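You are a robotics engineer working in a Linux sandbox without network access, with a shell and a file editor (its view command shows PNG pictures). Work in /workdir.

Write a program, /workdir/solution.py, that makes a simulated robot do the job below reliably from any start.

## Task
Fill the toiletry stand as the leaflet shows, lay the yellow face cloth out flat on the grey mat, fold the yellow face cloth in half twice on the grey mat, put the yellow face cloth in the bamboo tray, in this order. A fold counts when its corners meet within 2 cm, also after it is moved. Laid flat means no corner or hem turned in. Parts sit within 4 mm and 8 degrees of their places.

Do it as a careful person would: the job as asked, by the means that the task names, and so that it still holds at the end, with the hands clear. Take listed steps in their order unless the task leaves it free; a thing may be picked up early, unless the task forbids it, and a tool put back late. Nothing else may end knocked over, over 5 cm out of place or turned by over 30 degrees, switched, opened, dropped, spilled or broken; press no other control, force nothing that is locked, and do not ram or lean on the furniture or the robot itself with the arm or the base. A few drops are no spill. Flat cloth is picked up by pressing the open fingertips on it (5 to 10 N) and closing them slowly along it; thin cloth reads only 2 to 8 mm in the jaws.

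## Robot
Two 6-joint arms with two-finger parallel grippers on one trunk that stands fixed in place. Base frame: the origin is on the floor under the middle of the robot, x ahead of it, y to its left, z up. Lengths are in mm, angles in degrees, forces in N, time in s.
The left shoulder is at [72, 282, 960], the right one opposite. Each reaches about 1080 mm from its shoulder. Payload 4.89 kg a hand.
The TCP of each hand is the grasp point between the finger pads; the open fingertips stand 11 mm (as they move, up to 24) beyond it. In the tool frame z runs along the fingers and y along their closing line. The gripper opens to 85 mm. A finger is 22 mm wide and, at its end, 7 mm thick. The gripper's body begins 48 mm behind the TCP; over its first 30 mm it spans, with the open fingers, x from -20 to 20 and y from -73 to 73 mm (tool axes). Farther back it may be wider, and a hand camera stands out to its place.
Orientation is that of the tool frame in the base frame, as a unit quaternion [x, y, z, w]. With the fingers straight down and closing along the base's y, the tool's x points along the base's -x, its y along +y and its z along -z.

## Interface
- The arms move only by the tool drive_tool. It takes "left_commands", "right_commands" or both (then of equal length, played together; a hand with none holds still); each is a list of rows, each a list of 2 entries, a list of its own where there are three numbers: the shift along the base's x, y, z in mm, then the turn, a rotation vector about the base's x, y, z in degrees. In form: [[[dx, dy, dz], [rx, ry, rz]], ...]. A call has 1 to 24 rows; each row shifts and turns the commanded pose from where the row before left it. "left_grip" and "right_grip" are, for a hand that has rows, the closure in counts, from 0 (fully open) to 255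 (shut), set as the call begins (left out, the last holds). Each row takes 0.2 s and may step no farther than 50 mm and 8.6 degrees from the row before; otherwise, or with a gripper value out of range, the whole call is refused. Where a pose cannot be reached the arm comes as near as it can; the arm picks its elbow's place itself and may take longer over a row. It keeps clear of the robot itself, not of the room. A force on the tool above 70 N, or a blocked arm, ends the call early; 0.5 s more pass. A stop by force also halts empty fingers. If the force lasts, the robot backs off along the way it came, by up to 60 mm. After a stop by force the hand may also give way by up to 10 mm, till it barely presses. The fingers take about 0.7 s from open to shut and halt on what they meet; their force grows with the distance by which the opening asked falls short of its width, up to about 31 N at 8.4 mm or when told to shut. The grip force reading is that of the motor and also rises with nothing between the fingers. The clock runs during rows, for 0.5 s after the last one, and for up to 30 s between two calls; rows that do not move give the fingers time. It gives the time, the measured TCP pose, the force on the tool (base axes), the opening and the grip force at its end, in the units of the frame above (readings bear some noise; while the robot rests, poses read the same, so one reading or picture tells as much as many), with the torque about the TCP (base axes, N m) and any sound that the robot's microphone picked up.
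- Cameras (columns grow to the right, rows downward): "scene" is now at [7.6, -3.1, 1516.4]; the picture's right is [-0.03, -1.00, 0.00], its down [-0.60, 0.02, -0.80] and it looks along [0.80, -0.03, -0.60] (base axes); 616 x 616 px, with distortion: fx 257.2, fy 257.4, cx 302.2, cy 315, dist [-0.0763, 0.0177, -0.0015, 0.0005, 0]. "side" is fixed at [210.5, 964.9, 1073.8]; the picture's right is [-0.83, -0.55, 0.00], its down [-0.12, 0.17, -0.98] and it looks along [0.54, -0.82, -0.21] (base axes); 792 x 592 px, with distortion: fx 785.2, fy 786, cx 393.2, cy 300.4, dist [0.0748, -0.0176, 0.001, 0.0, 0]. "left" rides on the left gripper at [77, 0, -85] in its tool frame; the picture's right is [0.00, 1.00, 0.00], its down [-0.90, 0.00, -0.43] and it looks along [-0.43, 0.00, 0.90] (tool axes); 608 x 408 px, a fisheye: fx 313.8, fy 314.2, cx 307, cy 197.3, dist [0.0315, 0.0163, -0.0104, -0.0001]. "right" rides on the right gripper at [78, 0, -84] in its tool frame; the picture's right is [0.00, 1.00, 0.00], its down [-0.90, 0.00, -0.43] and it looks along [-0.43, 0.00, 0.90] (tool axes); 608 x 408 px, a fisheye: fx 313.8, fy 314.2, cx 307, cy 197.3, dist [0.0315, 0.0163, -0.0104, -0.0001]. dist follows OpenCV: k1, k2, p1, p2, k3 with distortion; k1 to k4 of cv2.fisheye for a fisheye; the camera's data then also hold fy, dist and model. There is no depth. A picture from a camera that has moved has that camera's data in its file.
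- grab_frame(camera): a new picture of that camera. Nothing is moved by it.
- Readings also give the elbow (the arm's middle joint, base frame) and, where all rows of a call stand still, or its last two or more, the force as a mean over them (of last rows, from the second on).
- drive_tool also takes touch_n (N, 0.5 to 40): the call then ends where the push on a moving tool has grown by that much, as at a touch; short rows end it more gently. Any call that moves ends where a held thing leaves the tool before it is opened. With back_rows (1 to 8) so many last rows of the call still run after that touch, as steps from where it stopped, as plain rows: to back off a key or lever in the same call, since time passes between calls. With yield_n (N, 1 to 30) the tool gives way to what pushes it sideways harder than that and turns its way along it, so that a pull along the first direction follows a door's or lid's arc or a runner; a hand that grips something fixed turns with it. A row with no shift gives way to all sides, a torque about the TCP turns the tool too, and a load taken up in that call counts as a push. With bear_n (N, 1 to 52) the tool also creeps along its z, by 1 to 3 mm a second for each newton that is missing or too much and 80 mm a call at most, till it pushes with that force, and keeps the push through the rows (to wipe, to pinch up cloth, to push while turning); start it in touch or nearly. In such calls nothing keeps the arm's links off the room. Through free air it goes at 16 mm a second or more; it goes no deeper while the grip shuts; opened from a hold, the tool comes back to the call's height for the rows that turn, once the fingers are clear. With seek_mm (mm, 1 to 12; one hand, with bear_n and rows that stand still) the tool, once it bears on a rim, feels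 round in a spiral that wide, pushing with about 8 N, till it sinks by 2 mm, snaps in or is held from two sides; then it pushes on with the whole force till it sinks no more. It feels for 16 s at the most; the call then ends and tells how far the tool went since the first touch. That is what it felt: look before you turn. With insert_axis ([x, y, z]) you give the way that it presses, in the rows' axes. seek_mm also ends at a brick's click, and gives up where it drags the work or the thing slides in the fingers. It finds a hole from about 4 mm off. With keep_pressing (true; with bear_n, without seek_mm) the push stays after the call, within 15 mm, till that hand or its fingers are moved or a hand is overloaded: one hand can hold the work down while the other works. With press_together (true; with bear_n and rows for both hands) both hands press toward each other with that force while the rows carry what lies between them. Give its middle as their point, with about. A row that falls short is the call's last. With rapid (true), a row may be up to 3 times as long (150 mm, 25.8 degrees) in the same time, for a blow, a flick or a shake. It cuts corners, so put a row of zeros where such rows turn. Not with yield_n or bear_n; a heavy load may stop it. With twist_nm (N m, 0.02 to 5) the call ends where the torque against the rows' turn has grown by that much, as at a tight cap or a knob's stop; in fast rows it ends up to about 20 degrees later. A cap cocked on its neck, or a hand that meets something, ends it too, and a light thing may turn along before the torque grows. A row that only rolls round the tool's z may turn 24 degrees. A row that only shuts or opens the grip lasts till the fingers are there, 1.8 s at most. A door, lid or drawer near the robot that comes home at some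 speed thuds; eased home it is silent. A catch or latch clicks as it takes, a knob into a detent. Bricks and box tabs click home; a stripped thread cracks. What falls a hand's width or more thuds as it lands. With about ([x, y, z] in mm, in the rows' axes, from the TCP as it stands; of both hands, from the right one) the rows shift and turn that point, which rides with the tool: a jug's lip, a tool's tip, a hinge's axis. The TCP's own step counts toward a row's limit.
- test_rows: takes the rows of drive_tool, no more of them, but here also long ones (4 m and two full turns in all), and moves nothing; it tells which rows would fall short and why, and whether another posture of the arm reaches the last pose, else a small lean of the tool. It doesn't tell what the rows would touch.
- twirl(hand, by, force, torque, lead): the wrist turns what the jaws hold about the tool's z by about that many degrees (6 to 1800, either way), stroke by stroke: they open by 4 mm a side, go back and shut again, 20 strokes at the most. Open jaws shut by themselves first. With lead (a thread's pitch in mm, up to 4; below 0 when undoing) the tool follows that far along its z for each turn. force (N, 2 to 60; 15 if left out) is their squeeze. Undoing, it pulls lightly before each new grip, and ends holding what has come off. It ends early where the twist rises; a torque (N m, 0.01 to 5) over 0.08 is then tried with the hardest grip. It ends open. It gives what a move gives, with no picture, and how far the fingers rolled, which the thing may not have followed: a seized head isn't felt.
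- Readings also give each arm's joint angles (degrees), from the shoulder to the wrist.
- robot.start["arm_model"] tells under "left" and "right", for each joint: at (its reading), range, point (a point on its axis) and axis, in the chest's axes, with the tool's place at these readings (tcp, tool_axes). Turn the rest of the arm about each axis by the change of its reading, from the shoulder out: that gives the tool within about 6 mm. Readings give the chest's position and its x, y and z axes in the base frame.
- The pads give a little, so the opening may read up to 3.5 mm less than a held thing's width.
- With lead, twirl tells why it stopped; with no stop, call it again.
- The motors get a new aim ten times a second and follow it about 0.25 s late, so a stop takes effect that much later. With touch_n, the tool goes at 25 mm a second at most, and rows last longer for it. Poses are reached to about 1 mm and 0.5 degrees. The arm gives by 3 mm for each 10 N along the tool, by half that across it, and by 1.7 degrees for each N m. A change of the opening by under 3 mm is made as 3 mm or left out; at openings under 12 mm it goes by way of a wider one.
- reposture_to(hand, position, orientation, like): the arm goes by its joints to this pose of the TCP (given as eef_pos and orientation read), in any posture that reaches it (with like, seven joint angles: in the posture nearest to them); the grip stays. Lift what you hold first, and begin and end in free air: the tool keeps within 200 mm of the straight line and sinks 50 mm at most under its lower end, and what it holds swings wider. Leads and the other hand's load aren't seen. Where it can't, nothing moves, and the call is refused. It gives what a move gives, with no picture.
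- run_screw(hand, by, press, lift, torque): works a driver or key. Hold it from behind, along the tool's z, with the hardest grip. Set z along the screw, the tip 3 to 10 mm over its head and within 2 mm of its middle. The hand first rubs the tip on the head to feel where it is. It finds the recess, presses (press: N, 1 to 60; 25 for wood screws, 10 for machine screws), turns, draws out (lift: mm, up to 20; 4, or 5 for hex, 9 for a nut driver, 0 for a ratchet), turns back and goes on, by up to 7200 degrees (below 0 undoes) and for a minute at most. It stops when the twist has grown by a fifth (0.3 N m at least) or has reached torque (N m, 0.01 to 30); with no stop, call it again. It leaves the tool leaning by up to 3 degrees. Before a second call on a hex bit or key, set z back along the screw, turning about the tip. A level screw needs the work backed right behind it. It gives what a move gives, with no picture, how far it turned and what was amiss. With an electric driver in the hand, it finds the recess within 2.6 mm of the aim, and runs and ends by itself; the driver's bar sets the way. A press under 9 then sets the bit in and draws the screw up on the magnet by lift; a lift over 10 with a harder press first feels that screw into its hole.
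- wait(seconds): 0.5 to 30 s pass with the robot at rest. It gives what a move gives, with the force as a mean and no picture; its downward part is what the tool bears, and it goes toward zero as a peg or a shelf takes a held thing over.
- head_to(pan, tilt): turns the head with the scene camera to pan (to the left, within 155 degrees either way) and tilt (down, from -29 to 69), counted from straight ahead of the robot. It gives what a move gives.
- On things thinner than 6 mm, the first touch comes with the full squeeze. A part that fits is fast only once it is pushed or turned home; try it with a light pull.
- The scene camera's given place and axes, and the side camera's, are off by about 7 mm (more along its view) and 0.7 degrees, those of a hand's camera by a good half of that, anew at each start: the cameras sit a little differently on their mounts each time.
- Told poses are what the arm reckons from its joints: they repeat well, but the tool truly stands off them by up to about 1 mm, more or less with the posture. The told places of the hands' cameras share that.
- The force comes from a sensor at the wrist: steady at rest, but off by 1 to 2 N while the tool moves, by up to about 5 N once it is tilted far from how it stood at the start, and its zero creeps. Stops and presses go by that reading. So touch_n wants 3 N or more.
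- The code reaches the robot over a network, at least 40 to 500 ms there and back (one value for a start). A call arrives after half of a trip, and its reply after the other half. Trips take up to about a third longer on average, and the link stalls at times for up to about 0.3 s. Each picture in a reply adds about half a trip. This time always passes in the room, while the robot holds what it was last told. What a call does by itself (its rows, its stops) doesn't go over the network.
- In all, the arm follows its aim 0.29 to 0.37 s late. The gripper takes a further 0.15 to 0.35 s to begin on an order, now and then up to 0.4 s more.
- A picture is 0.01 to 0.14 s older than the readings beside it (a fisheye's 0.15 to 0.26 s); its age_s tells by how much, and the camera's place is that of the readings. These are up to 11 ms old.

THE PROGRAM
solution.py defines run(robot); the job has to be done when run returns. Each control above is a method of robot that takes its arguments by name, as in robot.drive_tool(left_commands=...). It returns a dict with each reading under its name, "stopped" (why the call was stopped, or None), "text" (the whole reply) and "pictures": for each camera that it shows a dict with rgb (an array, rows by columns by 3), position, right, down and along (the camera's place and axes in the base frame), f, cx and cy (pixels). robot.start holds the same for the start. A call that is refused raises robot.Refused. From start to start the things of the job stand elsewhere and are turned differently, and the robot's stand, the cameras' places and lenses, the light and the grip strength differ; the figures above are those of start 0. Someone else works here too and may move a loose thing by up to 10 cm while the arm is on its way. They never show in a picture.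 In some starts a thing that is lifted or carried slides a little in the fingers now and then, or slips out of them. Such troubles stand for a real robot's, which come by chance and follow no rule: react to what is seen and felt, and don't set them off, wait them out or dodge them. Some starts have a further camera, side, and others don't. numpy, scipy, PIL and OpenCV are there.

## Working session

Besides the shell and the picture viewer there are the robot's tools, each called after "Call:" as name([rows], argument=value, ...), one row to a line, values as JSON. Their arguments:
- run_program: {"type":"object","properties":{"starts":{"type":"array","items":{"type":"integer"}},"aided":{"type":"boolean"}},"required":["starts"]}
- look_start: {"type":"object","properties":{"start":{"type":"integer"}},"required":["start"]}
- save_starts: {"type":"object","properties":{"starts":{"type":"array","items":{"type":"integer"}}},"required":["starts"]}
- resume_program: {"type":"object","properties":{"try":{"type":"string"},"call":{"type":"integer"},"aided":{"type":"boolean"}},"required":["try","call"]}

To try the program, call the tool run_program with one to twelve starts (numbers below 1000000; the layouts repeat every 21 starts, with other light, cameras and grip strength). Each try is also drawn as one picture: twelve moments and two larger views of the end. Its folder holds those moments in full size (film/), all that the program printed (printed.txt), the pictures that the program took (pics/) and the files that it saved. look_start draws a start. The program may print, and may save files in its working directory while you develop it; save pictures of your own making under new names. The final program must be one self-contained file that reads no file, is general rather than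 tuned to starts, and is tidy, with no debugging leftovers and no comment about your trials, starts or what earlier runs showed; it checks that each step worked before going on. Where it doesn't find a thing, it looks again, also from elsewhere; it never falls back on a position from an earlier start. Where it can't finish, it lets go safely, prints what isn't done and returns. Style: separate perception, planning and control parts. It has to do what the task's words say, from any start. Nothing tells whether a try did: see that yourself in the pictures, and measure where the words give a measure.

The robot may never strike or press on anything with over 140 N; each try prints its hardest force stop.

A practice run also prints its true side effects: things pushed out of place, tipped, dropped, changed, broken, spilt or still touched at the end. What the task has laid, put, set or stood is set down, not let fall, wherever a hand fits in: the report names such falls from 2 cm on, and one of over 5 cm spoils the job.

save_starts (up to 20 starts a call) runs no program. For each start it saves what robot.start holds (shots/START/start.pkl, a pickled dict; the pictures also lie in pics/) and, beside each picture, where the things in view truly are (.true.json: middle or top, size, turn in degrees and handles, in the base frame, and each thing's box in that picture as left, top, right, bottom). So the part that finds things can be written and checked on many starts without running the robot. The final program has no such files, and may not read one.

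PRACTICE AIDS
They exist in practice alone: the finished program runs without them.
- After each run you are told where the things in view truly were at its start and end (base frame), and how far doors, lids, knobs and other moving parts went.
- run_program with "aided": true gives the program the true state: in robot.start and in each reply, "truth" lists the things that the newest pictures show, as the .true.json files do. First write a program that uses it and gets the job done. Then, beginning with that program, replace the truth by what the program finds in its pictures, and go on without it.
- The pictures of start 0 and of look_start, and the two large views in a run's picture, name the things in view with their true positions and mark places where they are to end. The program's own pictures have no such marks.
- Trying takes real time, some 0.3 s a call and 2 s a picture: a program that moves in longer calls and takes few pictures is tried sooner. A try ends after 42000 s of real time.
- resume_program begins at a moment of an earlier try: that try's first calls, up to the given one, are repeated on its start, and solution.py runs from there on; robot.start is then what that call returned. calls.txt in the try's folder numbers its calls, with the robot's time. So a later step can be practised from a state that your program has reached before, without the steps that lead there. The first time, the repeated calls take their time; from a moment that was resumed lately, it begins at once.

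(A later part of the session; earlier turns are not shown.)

```bash
cd /workdir/dev; cat src/10_base.py src/15_things.py src/20_view.py
```

```text
"""Fill the toiletry stand, then spread the face cloth, fold it twice and put it in the tray.

Lengths are in mm, angles in degrees and forces in N, all in the robot's base frame.
The parts of this file: geometry, what is known of the things, perception, planning, control, the job.
"""
from dataclasses import dataclass, replace
from functools import cached_property
from itertools import chain, combinations, product

import cv2
import numpy as np
from scipy.ndimage import gaussian_filter1d, map_coordinates, minimum_filter1d
from scipy.optimize import least_squares
from scipy.spatial.transform import Rotation


class Trouble(Exception):
    """The job cannot go on."""


# ======================================================================================================
# Geometry
# ======================================================================================================

HANDS = ("left", "right")
SIDE = {"left": 1, "right": -1}
OTHER = {"left": "right", "right": "left"}
FINGERS_DOWN = Rotation.from_quat([0, 1, 0, 0])
UP = np.array([0.0, 0.0, 1.0])
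SQUARE_NORMALS = np.array([[1, 0], [0, 1], [-1, 0], [0, -1]])
norm = np.linalg.norm


def unit(vector):
    vector = np.asarray(vector, float)
    return vector / np.maximum(norm(vector, axis=-1, keepdims=True), 1e-9)


def heading(angle):
    angle = np.radians(angle)
    return np.stack([np.cos(angle), np.sin(angle)], -1)


def bearing(vector):
    return float(np.degrees(np.arctan2(vector[1], vector[0])))


def wrap(angle, period=360.0):
    return (angle + period / 2) % period - period / 2


def cross(a, b):
    return a[..., 0] * b[..., 1] - a[..., 1] * b[..., 0]


def left_of(vector):
    return np.stack([-vector[..., 1], vector[..., 0]], -1)


def at_height(xy, z):
    """Points of the plan, lifted to a height."""
    xy = np.asarray(xy, float)[..., :2]
    return np.concatenate([xy, np.broadcast_to(z, xy.shape[:-1])[..., None]], -1)


def line_through(points):
    middle = points.mean(0)
    return middle, np.linalg.svd(points - middle, full_matrices=False)[2][0]


def crossing(line, other):
    (point, direction), (other_point, other_direction) = line, other
    return point + direction * cross(other_point - point, other_direction) / cross(direction, other_direction)


def tilting(lean):
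    return Rotation.from_rotvec([lean[1], -lean[0], 0], degrees=True)


class Pose:
    """A hand's TCP. From fingers down and closing along y, it turns by yaw and then leans:
    the lean is a vector in the plan that says where the fingers point and by how many degrees."""

    def __init__(self, pos, yaw=0.0, lean=(0.0, 0.0)):
        self.pos, self.yaw, self.lean = np.array(pos, float), float(yaw), np.array(lean, float)

    @classmethod
    def from_reading(cls, pos, quaternion, yaw_near):
        rotation = Rotation.from_quat(quaternion)
        along = rotation.as_matrix()[:, 2]
        lean = unit(along[:2]) * np.degrees(np.arccos(np.clip(-along[2], -1, 1)))
        yaw = (tilting(lean).inv() * rotation * FINGERS_DOWN.inv()).as_rotvec(degrees=True)[2]
        return cls(pos, yaw_near + wrap(yaw - yaw_near), lean)

    @cached_property
    def rotation(self):
        return tilting(self.lean) * Rotation.from_euler("z", self.yaw, degrees=True) * FINGERS_DOWN

    @cached_property
    def axes(self):
        return self.rotation.as_matrix()

    def to_base(self, points):
        return self.pos + np.asarray(points, float) @ self.axes.T

    def to_tool(self, points):
        return (np.asarray(points, float) - self.pos) @ self.axes

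    def moved(self, shift):
        return Pose(self.pos + shift, self.yaw, self.lean)

    def up(self, rise):
        return self.moved([0, 0, rise])

    def at(self, pos):
        return Pose(pos, self.yaw, self.lean)

    def turned(self, turn):
        return Pose.from_reading(self.pos, (turn * self.rotation).as_quat(), self.yaw)

    def toward(self, other, share):
        return Pose(self.pos + share * (other.pos - self.pos), self.yaw + share * (other.yaw - self.yaw),
                    self.lean + share * (other.lean - self.lean))


@dataclass(frozen=True)
class Rect:
    """A level rectangle: its middle, the bearing of its length, its length and width, its height."""
    centre: np.ndarray
    yaw: float
    size: np.ndarray
    z: float

    @property
    def axes(self):
        return heading(np.array([self.yaw, self.yaw + 90]))

    def to_base(self, local):
        return self.centre + np.asarray(local, float) @ self.axes

    def to_local(self, points):
        return (np.asarray(points, float)[..., :2] - self.centre) @ self.axes.T

    def outside_by(self, points):
        """How far points lie beyond the nearest side; negative inside."""
        return (np.abs(self.to_local(points)) - self.size / 2).max(-1)

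    @property
    def corners(self):
        return self.to_base(np.array([[1, 1], [-1, 1], [-1, -1], [1, -1]]) * self.size / 2)

    def rim(self, count, share=0.9):
        """Points along the four sides, and the outward normals there."""
        run = np.linspace(-share, share, count)[:, None]
        normals = np.repeat(SQUARE_NORMALS, count, axis=0)
        points = (normals + np.tile(run, (4, 1)) * left_of(normals)) * self.size / 2
        return self.to_base(points), normals @ self.axes


def enclosing_rect(points, z, yaw_near=0.0):
    """The smallest rectangle round the points, with its first axis within 45 degrees of yaw_near."""
    centre, size, yaw = cv2.minAreaRect(np.asarray(points, np.float32))
    if abs(wrap(yaw - yaw_near, 180)) > 45:
        size = size[::-1]
    return Rect(np.array(centre), yaw_near + wrap(yaw - yaw_near, 90), np.array(size), z)


# ------------------------------------------------------------------------------------------------------
# The arms and hands
# ------------------------------------------------------------------------------------------------------

ARM_BASE = {hand: np.array([60.0, 420.0 * SIDE[hand], 960.0]) for hand in HANDS}
TOOL_LENGTH, WRIST_OFFSET, WRIST_LINK, LONGEST_SPAN = 242.0, 134.0, 100.0, 810.0
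FULL_OPENING = 85.0
CAMERA_PLACE = (77.0, 0.0, -85.0)
YAW_RANGE = 155.0


def wrist_span(hand, pose):
    """The distance from shoulder to wrist that a pose needs."""
    along = pose.axes[:, 2]
    wrist = pose.pos - TOOL_LENGTH * along - ARM_BASE[hand]
    offset = np.degrees(np.arcsin(min(1.0, WRIST_OFFSET / norm(wrist[:2]))))
    outward = heading(bearing(wrist) + SIDE[hand] * offset)
    wrist = wrist - WRIST_LINK * unit(np.cross(along, at_height(left_of(outward), 0)))
    return float(np.hypot(wrist[:2] @ outward, wrist[2]))


def outward_from(hand, point):
    return unit(np.asarray(point)[:2] - ARM_BASE[hand][:2])


def yaw_is_possible(hand, point, yaw):
    return abs(yaw - bearing(outward_from(hand, point))) <= YAW_RANGE


def within_reach(hand, pose):
    """The pose, leaning away from the robot by as much more as the arm needs to get there."""
    if wrist_span(hand, pose) <= LONGEST_SPAN:
        return pose
    outward, low, high = outward_from(hand, pose.pos), 0.0, 50.0
    for _ in range(9):
        middle = (low + high) / 2
        if wrist_span(hand, Pose(pose.pos, pose.yaw, pose.lean + middle * outward)) <= LONGEST_SPAN:
            high = middle
        else:
            low = middle
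    return Pose(pose.pos, pose.yaw, pose.lean + high * outward)


def tip_length(opening):
    """How far the fingertips stand beyond the TCP."""
    return float(np.interp(opening, [0, 30, 50, 70, FULL_OPENING], [24, 23.5, 21, 16.5, 11]))


# ======================================================================================================
# What is known of the things
# ======================================================================================================

USUAL_TABLE_HEIGHT = 740.0   # where the survey begins; it measures the true height
MAT_THICKNESS = 3.0
STAND_SIZE, STAND_HEIGHT, HOLE_DEPTH = np.array([318.0, 72.0]), 22.0, 16.0
TRAY_SIZE, TRAY_HEIGHT, TRAY_FLOOR, TRAY_WALL = np.array([195.0, 195.0]), 26.0, 6.0, 7.0
CLOTH_SIDE, CLOTH_THICKNESS = 283.0, 5.0

# Log red/green, log blue/green and log lightness, each counted from the table's.
COLOURS = {"table": (0.0, 0.0, -0.1), "mat": (-0.08, 0.16, -0.6), "walnut": (0.38, -0.33, -1.15),
           "bamboo": (0.16, -0.33, -0.3), "blue": (-0.35, 0.42, -1.0), "orange": (0.45, -0.65, -0.55),
           "purple": (0.24, 0.62, -0.65), "green": (-0.46, -0.40, -0.7), "white": (-0.04, 0.12, -0.15),
           "pink": (0.25, 0.17, -0.2)}
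COLOUR_WEIGHTS = np.array([1, 1, 0.2])
CLOTH_YELLOWNESS = 0.48


@dataclass(frozen=True)
class Part:
    """A round part of the toiletry set."""
    name: str
    colour: str
    profile: tuple     # (height, radius) pairs of the coloured body
    hole: float        # its place along the stand, from the middle toward the mug's end
    seat: float        # how high its foot is above the table when it is in its place
    sinks: float       # how deep it then sits in its hole
    tip_height: float  # how high above its foot the fingertips take it
    cap: tuple = ()    # (height, radius) pairs of a white cap

    @property
    def radius(self):
        return max(radius for _, radius in self.profile)

    @property
    def height(self):
        return max(height for height, _ in self.profile + self.cap)


SEAT = STAND_HEIGHT - HOLE_DEPTH
BOTTLE, CAP = ((0, 14), (3, 15), (59, 15), (63.3, 13.5), (69.7, 9.5)), ((69.7, 9.5), (84.5, 9.4))
MUG = Part("mug", "blue", ((0, 25), (6, 25.3), (75.3, 25.3)), 121.5, SEAT, HOLE_DEPTH, 22)
LOTION = Part("lotion bottle", "orange", BOTTLE, 59.5, SEAT, HOLE_DEPTH, 22, CAP)
SHOWER_GEL = Part("shower gel bottle", "purple", BOTTLE, 5.5, SEAT, HOLE_DEPTH, 22, CAP)
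SHAMPOO = Part("shampoo bottle", "green", BOTTLE, -48.5, SEAT, HOLE_DEPTH, 22, CAP)
DISH = Part("soap dish", "white", ((0, 21), (20, 21.5), (20, 29), (33, 29)), -114.5, SEAT, HOLE_DEPTH, 19)
SOAP = Part("soap", "pink", ((0, 22), (17, 22.5), (21, 19.5)), DISH.hole, SEAT + 25.5, 7.5, 7)
LEAFLET_ORDER = (MUG, LOTION, SHOWER_GEL, SHAMPOO, DISH, SOAP)
STAND_PARTS = LEAFLET_ORDER[:-1]


@dataclass(frozen=True)
class Body:
    """A part somewhere in the room: the middle of its foot, the way its axis points, and how much of
    its height is hidden in a hole."""
    part: Part
    foot: np.ndarray
    axis: np.ndarray
    hidden: float = 0.0

    @property
    def solids(self):
        """Points on the coloured body and, if there is one, on the cap."""
        across = unit(np.cross(self.axis, [0.6, 0.8, 0.1]))
        ring = heading(np.arange(0, 360, 12)) @ [across, np.cross(self.axis, across)]
        return [np.concatenate([self.foot + max(height, self.hidden) * self.axis + radius * ring
                                for height, radius in profile])
                for profile in (self.part.profile, self.part.cap) if profile]

    @property
    def middle(self):
        return self.foot + self.axis * self.part.height / 2

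    @property
    def top(self):
        return max(solid[:, 2].max() for solid in self.solids)

    @property
    def tilt(self):
        return float(np.degrees(np.arccos(np.clip(self.axis[2], -1, 1))))

    def moved(self, shift):
        return replace(self, foot=self.foot + shift)

    def carried(self, old, new):
        """Where it is after the hand that holds it went from one pose to another."""
        return Body(self.part, new.to_base(old.to_tool(self.foot)), new.axes @ old.axes.T @ self.axis)

    def distance_to(self, points):
        along = (points - self.middle) @ self.axis
        across = norm(points - self.middle - along[:, None] * self.axis, axis=1)
        return np.hypot(np.maximum(across - self.part.radius, 0), np.maximum(np.abs(along) - self.part.height / 2, 0))


def standing(part, xy, z):
    return Body(part, at_height(xy, z), UP)


def seated(part, stand):
    """The part in its place in the stand."""
    foot = at_height(stand.to_base([part.hole, 0]), stand.z - STAND_HEIGHT + part.seat)
    return Body(part, foot, UP, max(0.0, STAND_HEIGHT - part.seat))


# ======================================================================================================
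# Perception
# ======================================================================================================

MOUNT_SPREAD = np.array([10, 10, 10, 1, 1, 1, 0.5, 0.5])


class View:
    """A picture of a hand's fisheye camera, and what it takes to relate its pixels to the room.

    mount corrects the camera's told place and axes: three shifts and three turns in its own axes, then the
    arm's tilt about the base's x and y. white is the table's colour as this camera sees it, and mat is the
    grey mat once that is found."""

    def __init__(self, picture, hand_pose, opening, mount, white, mat):
        self.picture, self.hand_pose, self.opening = picture, hand_pose, opening
        self.white, self.mat = white, mat
        self.rgb = cv2.GaussianBlur(picture["rgb"].astype(np.float32), (0, 0), 0.7)
        self.focal = np.array([picture["f"], picture["fy"]])
        self.centre = np.array([picture["cx"], picture["cy"]])
        self._likenesses = {}
        self.remount(mount)

    def remount(self, mount):
        told = Rotation.from_matrix(np.transpose([self.picture[axis] for axis in ("right", "down", "along")]))
        self.origin = self.picture["position"] + told.apply(mount[:3])
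        turn, tilt = Rotation.from_rotvec([mount[3:6], [*mount[6:], 0]], degrees=True)
        self.axes = (tilt * told * turn).as_matrix()

    def _distortion(self, angle):
        return np.polyval([*self.picture["dist"][3::-1], 1], angle * angle)

    def project(self, points):
        local = (np.asarray(points, float) - self.origin) @ self.axes
        angle = np.minimum(np.arctan2(norm(local[..., :2], axis=-1), local[..., 2]), 1.4)
        return self.centre + self.focal * unit(local[..., :2]) * (angle * self._distortion(angle))[..., None]

    def rays(self, pixels):
        offset = (np.asarray(pixels, float) - self.centre) / self.focal
        angle = radius = norm(offset, axis=-1)
        for _ in range(6):
            angle = radius / self._distortion(angle)
        return at_height(unit(offset) * np.sin(angle)[..., None], np.cos(angle)) @ self.axes.T

    def to_plane(self, pixels, z):
        rays = self.rays(pixels)
        return self.origin[:2] + rays[..., :2] * ((z - self.origin[2]) / np.minimum(rays[..., 2], -0.05))[..., None]

    def sample(self, image, points):
        return pick(image, self.project(points))

    def scale_at(self, point):
        """Pixels to the millimetre at a point."""
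        return self.focal[0] / norm(point - self.origin)

    def shadow_of(self, solids, margin):
        """The pixels that convex solids, each given by its corners, cover."""
        mask = np.zeros(self.rgb.shape[:2], np.uint8)
        for points in solids:
            cv2.fillConvexPoly(mask, cv2.convexHull(np.round(self.project(points)).astype(np.int32)), 1)
        return cv2.dilate(mask, disc(margin)) > 0

    @cached_property
    def clear(self):
        """1 where the picture shows the room, 0 where the hand is in the way."""
        half, tip = self.opening / 2, tip_length(self.opening)
        boxes = [((-12, 12), (half, half + 8), (tip - 40, tip)),
                 ((-13, 13), (half + 3, half + 15), (tip - 58, tip - 24)),
                 ((-18, 18), (min(half, 20) + 10, half * 0.4 + 56), (-80, tip - 53)),
                 ((-20, 20), (0, 40), (-90, -56))]
        solids = [self.hand_pose.to_base(np.array(list(product(*box))) * [1, side, 1])
                  for box in boxes for side in (1, -1)]
        clear = ~self.shadow_of(solids, 5)
        clear[:2] = clear[-2:] = clear[:, :2] = clear[:, -2:] = False
        return clear.astype(np.float32)

    @cached_property
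    def lightness(self):
        return self.rgb.mean(-1)

    @cached_property
    def colour(self):
        """Each pixel's colour, in the terms of COLOURS."""
        tone = np.log((self.rgb + 6) / self.white)
        shade = np.log(self.lightness / np.percentile(self.lightness, 85) + 0.01)
        colour = np.dstack([tone[..., 0] - tone[..., 1], tone[..., 2] - tone[..., 1], shade])
        return (colour * COLOUR_WEIGHTS).astype(np.float32)

    def likeness(self, name):
        """From 0 to 1 for each pixel, and over 0.5 where this colour is nearer than any other known one."""
        if name not in self._likenesses:
            likeness = np.ones_like(self.lightness)
            for other, rival in COLOURS.items():
                if other != name:
                    apart = np.subtract(COLOURS[name], rival) * COLOUR_WEIGHTS
                    toward = (apart / (apart @ apart)).astype(np.float32)
                    nearness = self.colour @ toward - np.float32(rival * COLOUR_WEIGHTS @ toward)
                    if (name, other) == ("white", "mat"):  # off the mat, that grey is white in the shade
                        nearness[~self.shadow_of([at_height(self.mat.rim(8, 1.0)[0], self.mat.z)], 2)] = 1
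                    likeness = np.minimum(likeness, nearness)
            self._likenesses[name] = np.maximum(likeness, 0)
        return self._likenesses[name]

    @cached_property
    def yellowness(self):
        red, green, blue = np.moveaxis(self.rgb, -1, 0)
        return (np.minimum(red, green) - blue) / (np.maximum(red, green) + 10)

    def clear_of(self, bodies):
        return self.clear * ~self.shadow_of([solid for body in bodies for solid in body.solids], 3)

    def level_edges(self, image, clear, points, normals, z, reach):
        """edges_between, across edges that lie in a level plane."""
        starts, ends = (self.project(at_height(points + way * reach * normals, z)) for way in (-1, 1))
        return edges_between(image, clear, starts, ends)


class Plan:
    """A square piece of a level plane as a view shows it: an image whose columns run along x, rows along y."""

    def __init__(self, view, centre, half, z, pitch=1.0):
        self.view, self.pitch, self.corner = view, pitch, np.asarray(centre, float)[:2] - half
        run = np.arange(0, 2 * half, pitch)
        self.points = np.dstack(np.meshgrid(run, run)) + self.corner
        self.pixels = view.project(at_height(self.points, z)).astype(np.float32)

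    def of(self, image):
        return cv2.remap(np.asarray(image, np.float32), self.pixels, None, cv2.INTER_LINEAR)

    def outlines(self, mask):
        """The outlines of the mask's patches, counter-clockwise, the largest first."""
        found, _ = cv2.findContours(mask.astype(np.uint8), cv2.RETR_EXTERNAL, cv2.CHAIN_APPROX_NONE)
        found = [c if cv2.contourArea(c, True) > 0 else c[::-1] for c in found]
        return [c[:, 0] * self.pitch + self.corner for c in sorted(found, key=cv2.contourArea, reverse=True)]


def pick(image, pixels):
    return map_coordinates(image, [pixels[..., 1], pixels[..., 0]], order=1, cval=0.0, output=np.float32)


def edges_between(image, clear, starts, ends):
    """The pixel on each line from start to end where the image falls most steeply (an RGB image: where its
    colour changes most), and the size of that step: NaN where the place is hidden."""
    run = np.linspace(0, 1, 33)
    probes = starts[:, None] + run[:, None] * (ends - starts)[:, None]
    layers = np.array([pick(layer, probes) for layer in np.moveaxis(np.atleast_3d(image), -1, 0)])
    slopes = np.gradient(gaussian_filter1d(layers, 1.0, axis=2), axis=2)
    if len(layers) == 1:
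        step = np.maximum(-slopes[0], 0)
    else:
        red, green, blue = slopes / (layers.mean(2, keepdims=True) + 6)
        step = norm(np.dstack([red - green, blue - green, (red + green + blue) / 3]) * COLOUR_WEIGHTS, axis=2)
    step *= np.abs(np.arange(len(run)) - step.argmax(1)[:, None]) <= 8
    weight = np.maximum(step - 0.5 * step.max(1, keepdims=True), 0) + 1e-9
    share = weight @ run / weight.sum(1)
    size = np.where(pick(clear, probes).min(1) > 0.5, step.sum(1) * (np.abs(share - 0.5) < 0.43), np.nan)
    return starts + share[:, None] * (ends - starts), size


def hull_of(points):
    """The corners of the convex hull, and the outward normal of the side that begins at each."""
    corners = points[cv2.convexHull(points.astype(np.float32), returnPoints=False)[:, 0]]
    return corners, -left_of(unit(np.roll(corners, -1, 0) - corners))


def along_hull(points, count):
    """Evenly spaced points on the convex hull, and the outward normals there."""
    corners, normals = hull_of(points)
    sides = np.roll(corners, -1, 0) - corners
    ends = np.cumsum(norm(sides, axis=1))
    run = (np.arange(count) + 0.5) / count * ends[-1]
    side = np.searchsorted(ends, run)
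    return corners[side] + sides[side] - unit(sides[side]) * (ends[side] - run)[:, None], normals[side]


def beyond_hull(points, probes):
    """How far the probes lie outside the points' convex hull; negative inside."""
    corners, normals = hull_of(points)
    return (probes @ normals.T - (corners * normals).sum(1)).max(1)


def disc(radius):
    return cv2.getStructuringElement(cv2.MORPH_ELLIPSE, (2 * radius + 1, 2 * radius + 1))


def opened(mask, radius):
    return cv2.morphologyEx(mask.astype(np.uint8), cv2.MORPH_OPEN, disc(radius))


def area_of(outline):
    return cv2.contourArea(np.asarray(outline, np.float32))


# ------------------------------------------------------------------------------------------------------
# The mat, which also serves to calibrate the cameras
# ------------------------------------------------------------------------------------------------------

def find_mat(view):
    """The mat as the most rectangular dark grey patch of about its size, or None."""
    z = USUAL_TABLE_HEIGHT + MAT_THICKNESS
    plan = Plan(view, view.to_plane(view.centre, z), 600, z, pitch=3.0)
    lightness, usable = plan.of(view.lightness), (plan.of(view.clear) > 0.5) & (plan.of(view.yellowness) < 0.12)
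    bright = np.percentile(view.lightness, 90)
    best, best_fill = None, 0.9
    for level in np.arange(0.4, 0.85, 0.05):
        for outline in plan.outlines(opened(usable & (lightness < level * bright), 2))[:5]:
            rect = enclosing_rect(outline, z)
            if 290 < rect.size.min() and rect.size.max() < 430 and area_of(outline) / rect.size.prod() > best_fill:
                best, best_fill = rect, area_of(outline) / rect.size.prod()
    return best


def calibrate(views, mat):
    """Fit the mat and the cameras' mounts to the mat's edges, seen from many sides.
    views holds a list of views for each hand. Gives the mat and the mounts."""
    def unpack(values):
        return Rect(values[:2], values[2], values[3:5], values[5]), dict(zip(HANDS, np.split(values[6:], 2)))

    def misfit(values, seen):
        rect, mounts = unpack(values)
        errors = [mount / MOUNT_SPREAD for mount in mounts.values()]
        for hand, view, pixels in seen:
            view.remount(mounts[hand])
            errors.append(rect.outside_by(view.to_plane(pixels, rect.z)) * 300 / (view.origin[2] - rect.z))
        return np.concatenate(errors)

    values = np.concatenate([mat.centre, [mat.yaw], mat.size, [mat.z], np.zeros(2 * len(MOUNT_SPREAD))])
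    for reach in (18, 8, 4, 4):
        mat, mounts = unpack(values)
        seen = []
        for hand in HANDS:
            for view in views[hand]:
                view.remount(mounts[hand])
                pixels, fall = view.level_edges(-view.lightness, view.clear, *mat.rim(30), mat.z, reach)
                seen.append((hand, view, pixels[fall > 20]))
        values = least_squares(misfit, values, args=(seen,), loss="cauchy", f_scale=reach / 8, x_scale="jac").x
    return unpack(values)


def table_colour(views, mat):
    """The table's colour just beside the mat."""
    points, normals = mat.rim(30)
    points = at_height(points + 12 * normals, mat.z - MAT_THICKNESS)
    colours = np.concatenate([
        np.stack([view.sample(view.rgb[..., i], points) for i in range(3)], -1)[view.sample(view.clear, points) > 0.5]
        for view in views]) + 6
    return np.median(colours / colours[:, 1:2], axis=0)


@dataclass(frozen=True)
class Edge:
    """The table's near edge: a point on it, and the direction from there into the table."""
    point: np.ndarray
    inward: np.ndarray

    def overhang(self, points):
        return (self.point - np.asarray(points, float)[..., :2]) @ self.inward


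def find_table_edge(views, mat):
    """The line in front of the mat along which the table's colour ends."""
    z, points = mat.z - MAT_THICKNESS, []
    run = np.arange(6.0, 150.0)
    probes = mat.to_base(np.dstack(np.meshgrid(-mat.size[0] / 2 - run, np.linspace(-0.5, 0.5, 25) * mat.size[1])))
    for view in views:
        colours = np.stack([view.sample(layer, at_height(probes, z)) for layer in np.moveaxis(view.colour, -1, 0)], -1)
        change = norm(gaussian_filter1d(colours, 1.0, axis=1) - colours[:, :4].mean(1, keepdims=True), axis=2)
        ends = np.arange(len(probes)), (change > 0.06).argmax(1)
        visible = np.minimum.accumulate(view.sample(view.clear, at_height(probes, z)), axis=1) > 0.5
        points.extend(probes[ends][visible[ends] & (ends[1] > 0)])
    if len(points) < len(probes):
        raise Trouble("the table's edge is not to be seen")
    local = mat.to_local(points)
    line = least_squares(lambda line: np.polyval(line, local[:, 1]) - local[:, 0], [0, np.median(local[:, 0])],
                         loss="cauchy", f_scale=1.5).x
    return Edge(mat.to_base([line[1], 0]), unit([1, -line[0]]) @ mat.axes)
```

```bash
cd /workdir/dev; cat src/24_cloth.py src/26_judge.py
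```

```text
# ------------------------------------------------------------------------------------------------------
# The cloth
# ------------------------------------------------------------------------------------------------------

@dataclass(frozen=True)
class Tip:
    """A pointed place of the cloth's outline: the point, where its two edges would meet, and their directions."""
    index: int
    pos: np.ndarray
    apex: np.ndarray
    edges: np.ndarray

    @property
    def angle(self):
        return (bearing(self.edges[0]) - bearing(self.edges[1])) % 360

    @property
    def inward(self):
        return unit(self.edges.sum(0))

    @property
    def flaw(self):
        """How unlike a true corner of the cloth it is: under 1 for most of those, over 2 for most folds."""
        return abs(self.angle - 90) / 25 + norm(self.apex - self.pos) / 6


class Cloth:
    """The cloth's outline from above, counter-clockwise with a point every millimetre, and which of
    its points are true edges rather than the border of the picture or of the hand."""

    def __init__(self, outline, seen, z):
        self.outline, self.seen, self.z = outline, seen, z
        self.centre = outline.mean(0)

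    @property
    def is_whole(self):
        return bool(self.seen.mean() > 0.98)

    def depth_at(self, point):
        """How far a point lies inside the outline."""
        return cv2.pointPolygonTest(self.outline.astype(np.float32), tuple(map(float, point)), True)

    def stretch(self, first, last):
        """The outline from one index on to another."""
        return self.outline[np.arange(first, first + (last - first) % len(self.outline) + 1) % len(self.outline)]

    @cached_property
    def tips(self):
        before, after = (np.roll(self.outline, shift, 0) - self.outline for shift in (22, -22))
        angles = np.degrees(np.arctan2(cross(after, before), (before * after).sum(1))) % 360
        peaks = (angles < 150) & (angles == minimum_filter1d(angles, 31, mode="wrap"))
        tips = []
        for i in np.flatnonzero(peaks & minimum_filter1d(self.seen, 41, mode="wrap")):
            lines = [line_through(self.stretch(i - 39, i - 8)), line_through(self.stretch(i + 8, i + 39))]
            edges = np.array([direction * np.sign(direction @ (middle - self.outline[i])) for middle, direction in lines])
            if 20 < (bearing(edges[0]) - bearing(edges[1])) % 360 < 150:
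                apex, near = crossing(*lines), self.stretch(i - 15, i + 15)
                tips.append(Tip(int(i), near[norm(near - apex, axis=1).argmin()], apex, edges))
        return tips

    def bow(self, tip, other):
        """How far the outline strays from the straight line between two tips, on its straighter way round."""
        return min(float(np.abs(cross(self.stretch(a.index, b.index) - a.pos, unit(b.pos - a.pos))).max())
                   for a, b in ((tip, other), (other, tip)))

    @cached_property
    def corners(self):
        """The four-sided figure that fits the outline: far left, near left, near right, far right."""
        rect = enclosing_rect(self.outline, 0.0)
        corners = []
        for signs in ((1, 1), (-1, 1), (-1, -1), (1, -1)):
            local = rect.to_local(self.outline) / rect.size * signs
            halves = [(local[:, axis] > 0) & (np.abs(local[:, 1 - axis] - 0.22) < 0.17) for axis in (0, 1)]
            if min(half.sum() for half in halves) < 10:
                return rect.corners
            corners.append(crossing(*(line_through(self.outline[half]) for half in halves)))
        return np.array(corners)

    def corners_from(self, direction):
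        """The figure's corners, counter-clockwise from the one that lies farthest in a direction."""
        return np.roll(self.corners, -np.argmax(self.corners @ direction), 0)

    @property
    def sides(self):
        """The lengths of the figure's sides: left, near, right, far."""
        return norm(self.corners - np.roll(self.corners, -1, 0), axis=1)

    @property
    def size(self):
        """The figure's depth (from near to far) and width."""
        return self.sides.reshape(2, 2).mean(0)

    @property
    def bluntness(self):
        """How far the outline stays from the figure's corners, at the worst."""
        return float(norm(self.corners[:, None] - self.outline, axis=2).min(1).max())

    @property
    def waviness(self):
        """How far the outline strays from the figure's sides, at the worst."""
        return float(np.abs(beyond_hull(self.corners, self.outline)).max())


def find_cloth(view, z):
    """The cloth, taken to lie at a height, or None."""
    plan = Plan(view, view.to_plane(view.centre, z), 480, z)
    clear = plan.of(view.clear) > 0.99
    outlines = plan.outlines(opened(clear & (plan.of(view.yellowness) > CLOTH_YELLOWNESS), 1))
    if not outlines or area_of(outlines[0]) < (CLOTH_SIDE / 4) ** 2:
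        return None
    ring = gaussian_filter1d(outlines[0], 1.0, axis=0, mode="wrap")
    ring = np.vstack([ring, ring[:1]])
    run = np.concatenate([[0], np.cumsum(norm(np.diff(ring, axis=0), axis=1))])
    outline = np.stack([np.interp(np.arange(run[-1]), run, ring[:, axis]) for axis in (0, 1)], -1)
    inland = cv2.erode(clear.astype(np.float32), disc(4), borderValue=0)
    return Cloth(outline, pick(inland, outline - plan.corner) > 0.5, z)


def judge_flat(cloth, mat):
    """Whether the cloth lies on the mat with no corner or hem turned in."""
    return bool(cloth.is_whole and np.abs(cloth.sides - CLOTH_SIDE - 2).max() < 9 and cloth.bluntness < 9
                and cloth.waviness < 10 and mat.outside_by(cloth.corners).max() < 0)


def judge_folded(cloth, layers_deep, layers_wide):
    """Whether the outline is that of the cloth folded so often each way, with its corners together."""
    excess = cloth.size - CLOTH_SIDE / np.array([layers_deep, layers_wide])
    return bool(cloth.is_whole and -18 < excess.min() and excess.max() < 20 and cloth.bluntness < 22
                and cloth.waviness < 18)


def judge_unmoved(view, cloth):
    """Whether the cloth under the hand still has its outline where it was."""
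    outward = -left_of(unit(np.roll(cloth.outline, -8, 0) - np.roll(cloth.outline, 8, 0)))
    inside, outside = (at_height(cloth.outline + way * 12 * outward, cloth.z) for way in (-1, 1))
    near = norm(cloth.outline - view.hand_pose.pos[:2], axis=1) < 90
    visible = near & cloth.seen & (view.sample(view.clear, inside) > 0.9) & (view.sample(view.clear, outside) > 0.9)
    wrong = view.sample(view.yellowness, inside) < view.sample(view.yellowness, outside) + 0.15
    return bool((wrong & visible).sum() < 20 + 0.5 * visible.sum())
```

```bash
cd /workdir/dev; cat src/32_plan_cloth.py src/40_control.py
```

```text
# ------------------------------------------------------------------------------------------------------
# Spreading, folding and carrying the cloth
# ------------------------------------------------------------------------------------------------------

SHUT_TIPS = 23.0
FROM_SIDE, FROM_HEM = 16.0, 20.0    # where a corner is pinched
OVERHANG = 38.0                     # how far the folded cloth's corner is pushed over the table's edge


@dataclass(frozen=True)
class Pinch:
    """Poses just over the cloth for one hand or both and how wide the fingers begin; then the openings by
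    which they gather the cloth, and how the hands advance with each of these."""
    poses: dict
    opening: float = 42.0
    gathering: tuple = (16.0,)
    advance: tuple = (0.0, 0.0, 0.0)


@dataclass(frozen=True)
class Surroundings:
    """The mat, the table's edge, and what the hands have to keep clear of."""
    mat: Rect
    edge: Edge
    bodies: list
    boxes: list

    def allows(self, hand, pose, opening):
        fingertips = pose.to_base([[0, side * opening / 2, SHUT_TIPS] for side in (1, -1)])
        return (self.edge.overhang(fingertips).max() < -10 and yaw_is_possible(hand, pose.pos, pose.yaw)
                and wrist_span(hand, pose) <= LONGEST_SPAN + 1
                and all(clearance(pose, share * opening, self.bodies, self.boxes) > 0 for share in (1, 0.5, 0)))


def tips_of(pose):
    return pose.to_base([0, 0, SHUT_TIPS])


def tips_at(hand, xy, z, yaw, lean=(0.0, 0.0)):
    """A pose within reach that has the shut fingertips at a point."""
    tips = at_height(xy, z)
    pose = Pose(tips, yaw, lean)
    pose = within_reach(hand, pose.moved(tips - tips_of(pose)))
    return pose.moved(tips - tips_of(pose))


def level_pinch(hand, xy, z, yaw):
    """Like tips_at, with both fingertips at one height if leaning sideways gives enough reach."""
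    sideways = heading(yaw) * np.sign(heading(yaw) @ outward_from(hand, xy))
    for lean in range(0, 21, 2):
        pose = tips_at(hand, xy, z, yaw, lean * sideways)
        if np.allclose(pose.lean, lean * sideways):
            return pose
    return tips_at(hand, xy, z, yaw)


def slant_of(pose):
    """By how many degrees the closing line is off the level."""
    return float(np.degrees(np.arcsin(abs(pose.axes[2, 1]))))


def plan_tip_pinch(hand, tip, around, liked_yaw):
    """A pinch at a tip: across one of its hems if it looks like a true corner, else along its middle; or None."""
    grips = [(tip.pos + FROM_HEM * tip.inward, tip.inward)]
    if tip.flaw < 1.1:
        grips = [(tip.apex + FROM_SIDE * along + FROM_HEM * across, across) for along, across in (tip.edges, tip.edges[::-1])]
    poses = [level_pinch(hand, place, around.mat.z + 11, yaw)
             for place, across in grips for yaw in yaws_closing_along(across, liked_yaw)]
    poses = [pose for pose in poses if around.allows(hand, pose, Pinch.opening)]
    if not poses:
        return None
    return Pinch({hand: min(poses, key=lambda pose: abs(pose.yaw - liked_yaw) + 15 * slant_of(pose))})


def plan_first_tip(cloth, around, shunned):
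    """The tip by which the right hand is to lift the cloth, and its pinch; or None."""
    def cost(tip):
        return tip.flaw + norm(tip.pos - around.mat.centre) / 150 + 2 * sum(norm(tip.pos - at) < 55 for at in shunned)

    for tip in sorted(cloth.tips, key=cost):
        pinch = plan_tip_pinch("right", tip, around, 0)
        if pinch:
            return tip, pinch
    return None


def plan_middle_pinch(cloth, around):
    """A pinch of either hand well inside the cloth, to fetch it from where its tips cannot be had; or None."""
    places = sorted(((cloth.centre + point) / 2 for point in cloth.outline[::40]), key=lambda xy: norm(xy - around.mat.centre))
    for place, yaw in product([cloth.centre] + places, (0, 45, -45, 90)):
        hand = "left" if place[1] > 0 else "right"
        pose = level_pinch(hand, place, around.mat.z + 11, yaw)
        if cloth.depth_at(place) > Pinch.opening / 2 and around.allows(hand, pose, Pinch.opening):
            return Pinch({hand: pose})
    return None


def plan_unfurling(pose, tip, mat):
    """The right hand's way to let the cloth hang from one tip, and its way to lay it across the mat."""
    start, way, top = tips_of(pose)[:2], heading(-105), mat.centre + [-10, 120]
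    yaw = pose.yaw + wrap(bearing(way) - bearing(-tip.inward))
    if not yaw_is_possible("right", top, yaw):
        yaw = wrap(yaw, 180)
    hanging = [tips_at("right", start + share * (top - start), mat.z + height, pose.yaw + share * (yaw - pose.yaw))
               for share, height in ((0.05, 240), (0.3, 400), (1, 384))]
    laying = [tips_at("right", top + run * way, mat.z + height, yaw) for run, height in ((90, 254), (230, 114), (350, 54))]
    return hanging, laying


def plan_second_tip(cloth, held, around):
    """A pinch of the left hand at the side of a cloth that the right hand holds at one end, or None."""
    if not cloth.tips:
        return None
    tail = max(cloth.tips, key=lambda tip: norm(tip.pos - held))
    sides = [tip for tip in cloth.tips if tip is not tail and 0.7 < norm(tip.pos - held) / CLOTH_SIDE < 1.23]
    for tip in sorted(sides, key=lambda tip: 15 * tip.flaw - abs(cross(unit(tail.pos - held), tip.pos - held))):
        pinch = plan_tip_pinch("left", tip, around, 150 if tip.pos[0] > around.mat.centre[0] else 0)
        if pinch:
            return pinch
    return None


def plan_hem_pinch(left, right, inward, around):
    """A pinch across a hem by both hands, at the corners that end it; or None."""
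    along, poses = unit(left - right), {}
    for hand, corner in (("left", left), ("right", right)):
        place = corner - SIDE[hand] * FROM_SIDE * along + FROM_HEM * inward
        options = [level_pinch(hand, place, around.mat.z + 9, yaw) for yaw in yaws_closing_along(inward, 90)]
        poses[hand] = next((pose for pose in options if around.allows(hand, pose, Pinch.opening)), None)
    return Pinch(poses) if all(poses.values()) else None


def plan_corner_pair(cloth, around, shunned):
    """A pinch at the two tips that most likely are neighbouring corners, or None."""
    options = []
    for pair in combinations(cloth.tips, 2):
        left, right = sorted(pair, key=lambda tip: -tip.pos[1])
        span, skew = norm(left.apex - right.apex), abs(bearing(left.apex - right.apex) - 90)
        inward = left_of(unit(left.apex - right.apex))
        inward *= np.sign(inward @ (left.inward + right.inward))
        cost = (left.flaw + right.flaw + abs(span - CLOTH_SIDE) / 25 + cloth.bow(left, right) / 15 + 0.5 * inward[0]
                + 1.2 * sum(norm(tip.pos - at) < 55 for tip in pair for at in shunned))
        pinch = cost < 6 and skew < 55 and plan_hem_pinch(left.apex, right.apex, inward, around)
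        if pinch:
            options.append((cost + skew / 60 + sum(map(slant_of, pinch.poses.values())) / 15, pinch))
    return min(options, key=lambda option: option[0])[1] if options else None


def plan_close_look(corner, inward, z):
    """A hand's pose that has its camera straight over a corner of the cloth."""
    pose = Pose(at_height(corner, z + 170), bearing(inward), -10 * inward)
    return pose.moved(pose.pos - pose.to_base(CAMERA_PLACE))


def plan_stretching(poses, mat, away):
    """The ways of both hands, as far apart as they are, to let the cloth hang and to lay it on the mat:
    away from the robot, or toward it."""
    left, right = (tips_of(poses[hand])[:2] for hand in HANDS)
    span, turn, start = norm(left - right), wrap(90 - bearing(left - right)), mat.to_local((left + right) / 2)

    def way(stations):
        return {hand: [tips_at(hand, mat.to_base([x, y]) + SIDE[hand] * span / 2 * heading(90 - turn * (1 - share)),
                               mat.z + height, np.clip(poses[hand].yaw + share * turn, -135, 135))
                       for x, y, height, share in stations] for hand in HANDS}

    if away:
        hanging = [(*start, 90, 0), (*(start + [-120, 0]) / 2, 220, 0.5), (-150, 0, 310, 1), (-202, 0, 294, 1)]
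        laying = [(-202, 0, 244, 1), (-132, 0, 224, 1), (48, 0, 64, 1), (98, 0, 21, 1), (113, 0, 16, 1)]
    else:
        hanging = [(*start, 94, 0), (*(start + [-60, 0]) / 2, 214, 0.5), (-80, -30, 344, 1), (105, -45, 344, 1)]
        laying = [(95, -45, 294, 1), (5, -40, 204, 1), (-100, -15, 74, 1), (-130, 0, 28, 1)]
    return way(hanging), way(laying)


def fold_way(hand, pose, goal, z, arc):
    """A hand's way from where it pinched to a goal. The arc gives the share of the way, the fingertips' height
    over z and how far the fingers point back toward the crease."""
    start = tips_of(pose)[:2]
    return [tips_at(hand, start + share * (goal - start), z + height, pose.yaw, lean * unit(start - goal))
            for share, height, lean in arc]


def plan_first_fold(cloth, around):
    """The pinch of the far corners, and both hands' ways that lay them on the near ones; or None.
    They go a little to the right, since the second fold takes the inner layer farther than the outer one."""
    far_left, near_left, near_right, far_right = cloth.corners
    inward = unit(near_left + near_right - far_left - far_right)
    pinch = plan_hem_pinch(far_left, far_right, inward, around)
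    if pinch is None:
        return None
    leftward = unit(near_left - near_right)
    goals = {"left": near_left - 50 * inward - (FROM_SIDE + 6) * leftward,
             "right": near_right - 45 * inward + (FROM_SIDE - 12) * leftward}
    arc = ((0.05, 29, 0), (0.2, 69, 0), (0.5, 99, 10), (0.8, 76, 25), (0.95, 42, 30), (1, 12, 30))
    return pinch, {hand: fold_way(hand, pinch.poses[hand], goals[hand], around.mat.z, arc) for hand in HANDS}


def plan_second_fold(cloth, around):
    """The left hand's pinch of both layers at the left end, and its way that lays it on the right end; or None.
    The hand advances as it closes, so that the inner finger stays put and does not drag the upper layer."""
    far_left, near_left, near_right, far_right = cloth.corners
    start, end = 0.65 * near_left + 0.35 * far_left, 0.65 * near_right + 0.35 * far_right
    way = unit(end - start)
    pose = tips_at("left", start + 19 * way, around.mat.z + 11, yaws_closing_along(way, 0)[0], 9 * way)
    if not around.allows("left", pose, 50):
        return None
    arc = ((0.16, 30, -6), (0.2, 70, 0), (0.5, 105, 10), (0.8, 80, 24), (0.95, 45, 30), (1, 21, 30))
    return (Pinch({"left": pose}, 50, (38.7, 27.3, 16), at_height(7.3 * way, 0)),
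            {"left": fold_way("left", pose, end - 40 * way, around.mat.z, arc)})


def plan_push(quarter, around):
    """The right hand's way, with the open fingertips behind the first crease, that pushes and turns the folded
    cloth till its loose corner points over the table's edge. The corners begin with that one."""
    edge, mat, middle = around.edge, around.mat, quarter.mean(0)
    crease = (quarter[1] + quarter[2]) / 2
    turn = wrap(bearing(edge.inward) - bearing(middle - quarter[0]))
    ahead = bearing(-left_of(quarter[2] - quarter[1]))
    run = min(0.0, edge.overhang(middle) + norm(middle - quarter[0]) - OVERHANG)
    way = heading(np.clip(wrap(ahead + turn * 0.65 - bearing(edge.inward)), -50, 50) + bearing(edge.inward))
    shift = run * way / (way @ edge.inward)
    poses = []
    for share, gap in ((0, 25), (0, 6), (0.25, 6), (0.5, 6), (0.75, 6), (1, 6)):
        yaw = ahead + share * turn
        pose = level_pinch("right", middle + share * shift + (norm(crease - middle) + gap) * heading(yaw), mat.z + 3, yaw)
        poses.append(pose.moved((SHUT_TIPS - tip_length(FULL_OPENING)) * pose.axes[:, 2]).up(11 * abs(pose.axes[2, 0])))
    return poses


def plan_edge_grip(quarter, around):
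    """The right hand's pose with one finger under the loose corner and one over it; None unless it overhangs enough."""
    corner, inward = quarter[0], unit(quarter[2] - quarter[0])
    overhang = around.edge.overhang(corner)
    if overhang < OVERHANG - 7:
        return None
    place = corner + min(40, overhang + 2) * inward + 5 * left_of(inward)
    return tips_at("right", place, around.mat.z + 6, yaws_closing_along(inward, -90)[0], 60 * inward)


def plan_carry(grip, tray, mat):
    """The right hand's way to lift the folded cloth by a corner, and its way to lay it along the tray's diagonal."""
    start, inward, length = tips_of(grip)[:2], unit(grip.lean), 170.0
    lifting = [tips_at("right", start + run * inward, mat.z + height, grip.yaw, grip.lean)
               for run, height in ((3, 39), (25, 90), (76, 158), (94, length + 55))]
    turn = wrap(tray.yaw + 25 - bearing(inward), 90) + 20
    inward, floor = heading(bearing(inward) + turn), tray.z - TRAY_HEIGHT + TRAY_FLOOR
    middle = tray.centre + 7 * left_of(inward)
    laying = [tips_at("right", middle + run * inward, floor + height, grip.yaw + turn, lean * inward)
              for run, height, lean in ((65, length + 55, 60), (65, 156, 60), (35, 128, 60), (-7, 82, 60),
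                                        (-43, 41, 50), (-55, 24, 40))]
    return {"right": lifting}, {"right": laying}


# ======================================================================================================
# Control
# ======================================================================================================

STILL = [[0, 0, 0], [0, 0, 0]]
LONGEST_CALL, LONGEST_TURN = 24, 7.0


def grip_counts(opening):
    return int(np.clip(round(255 * (1 - opening / FULL_OPENING)), 0, 255))


def rows_along(hand, start, goal, count):
    """The drive rows that take a hand to the goal in so many steps, and the pose where they end."""
    poses = [start] + [within_reach(hand, start.toward(goal, i / count)) for i in range(1, count + 1)]
    return [[(b.pos - a.pos).tolist(), (b.rotation * a.rotation.inv()).as_rotvec(degrees=True).tolist()]
            for a, b in zip(poses, poses[1:])], poses[-1]


class Arms:
    """Moves both arms and takes pictures with their cameras."""

    def __init__(self, robot):
        self.robot, self.state = robot, robot.start
        self.mount = {hand: np.zeros_like(MOUNT_SPREAD) for hand in HANDS}
        self.white, self.mat = {hand: np.ones(3) for hand in HANDS}, None

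    def pose(self, hand):
        pos = self.state[hand + "_eef_pos"]
        return Pose.from_reading(pos, self.state[hand + "_orientation"], bearing(outward_from(hand, pos)))

    def opening(self, hand):
        return self.state[hand + "_grip_width"]

    def is_gripping(self, hand):
        return self.state[hand + "_gripper_force"] > 5 and self.opening(hand) > 1.5

    def force(self, hand):
        return np.array(self.state[hand + "_ft_force"])

    def look(self, hand):
        picture = self.robot.grab_frame(camera=hand)["pictures"][hand]
        return View(picture, self.pose(hand), self.opening(hand), self.mount[hand], self.white[hand], self.mat)

    def _drive(self, rows, openings, options):
        """Send the rows, in several calls if they are many. Gives why they were stopped, or None."""
        grips = {hand + "_grip": grip_counts(opening) for hand, opening in (openings or {}).items()}
        for first in range(0, len(next(iter(rows.values()))), LONGEST_CALL):
            commands = {hand + "_commands": rows[hand][first:first + LONGEST_CALL] for hand in rows}
            self.state = self.robot.drive_tool(**commands, **grips, **options)
            grips = {}
            if self.state["stopped"]:
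                break
        return self.state["stopped"]

    def move(self, ways, openings=None, step=45.0, settle=0, **options):
        """Take hands through their lists of poses, in time with each other.
        Gives why they did not get to the end, or None."""
        rows, last = {hand: [] for hand in ways}, {hand: self.pose(hand) for hand in ways}
        for goals in zip(*ways.values()):
            count = max(int(norm(goal.pos - last[hand].pos) / step) + 1 for hand, goal in zip(ways, goals))
            while True:
                legs = {hand: rows_along(hand, last[hand], goal, count) for hand, goal in zip(ways, goals)}
                turn = max(norm(row[1]) for leg, _ in legs.values() for row in leg)
                if turn <= LONGEST_TURN:
                    break
                count = int(count * turn / LONGEST_TURN) + 1
            for hand, (leg, end) in legs.items():
                rows[hand] += leg
                last[hand] = end
        stopped = self._drive({hand: rows[hand] + [STILL] * settle for hand in ways}, openings, options)
        if not stopped and any(norm(self.pose(hand).pos - last[hand].pos) > 12 for hand in ways):
            return "fell short"
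        return stopped

    def go(self, hand, *poses, opening=None, **options):
        return self.move({hand: poses}, None if opening is None else {hand: opening}, **options)

    def set_opening(self, hands, opening, rows=1, **options):
        return self._drive({hand: [STILL] * rows for hand in hands}, {hand: opening for hand in hands}, options)

    def bear(self, hands, force, rows=3, **options):
        return self._drive({hand: [STILL] * rows for hand in hands}, None, dict(options, bear_n=force))

    def travel(self, goals, height, opening=None):
        """Take hands to poses: straight up to a height, across, and straight down; then let them come to rest."""
        ways = {}
        for hand, goal in goals.items():
            start = self.pose(hand)
            level = height if norm(goal.pos[:2] - start.pos[:2]) > 15 or abs(goal.yaw - start.yaw) > 10 else 0
            ways[hand] = [pose.up(max(0, level - pose.pos[2])) for pose in (start, goal)] + [goal]
        return self.move(ways, None if opening is None else dict.fromkeys(goals, opening), settle=2)
```

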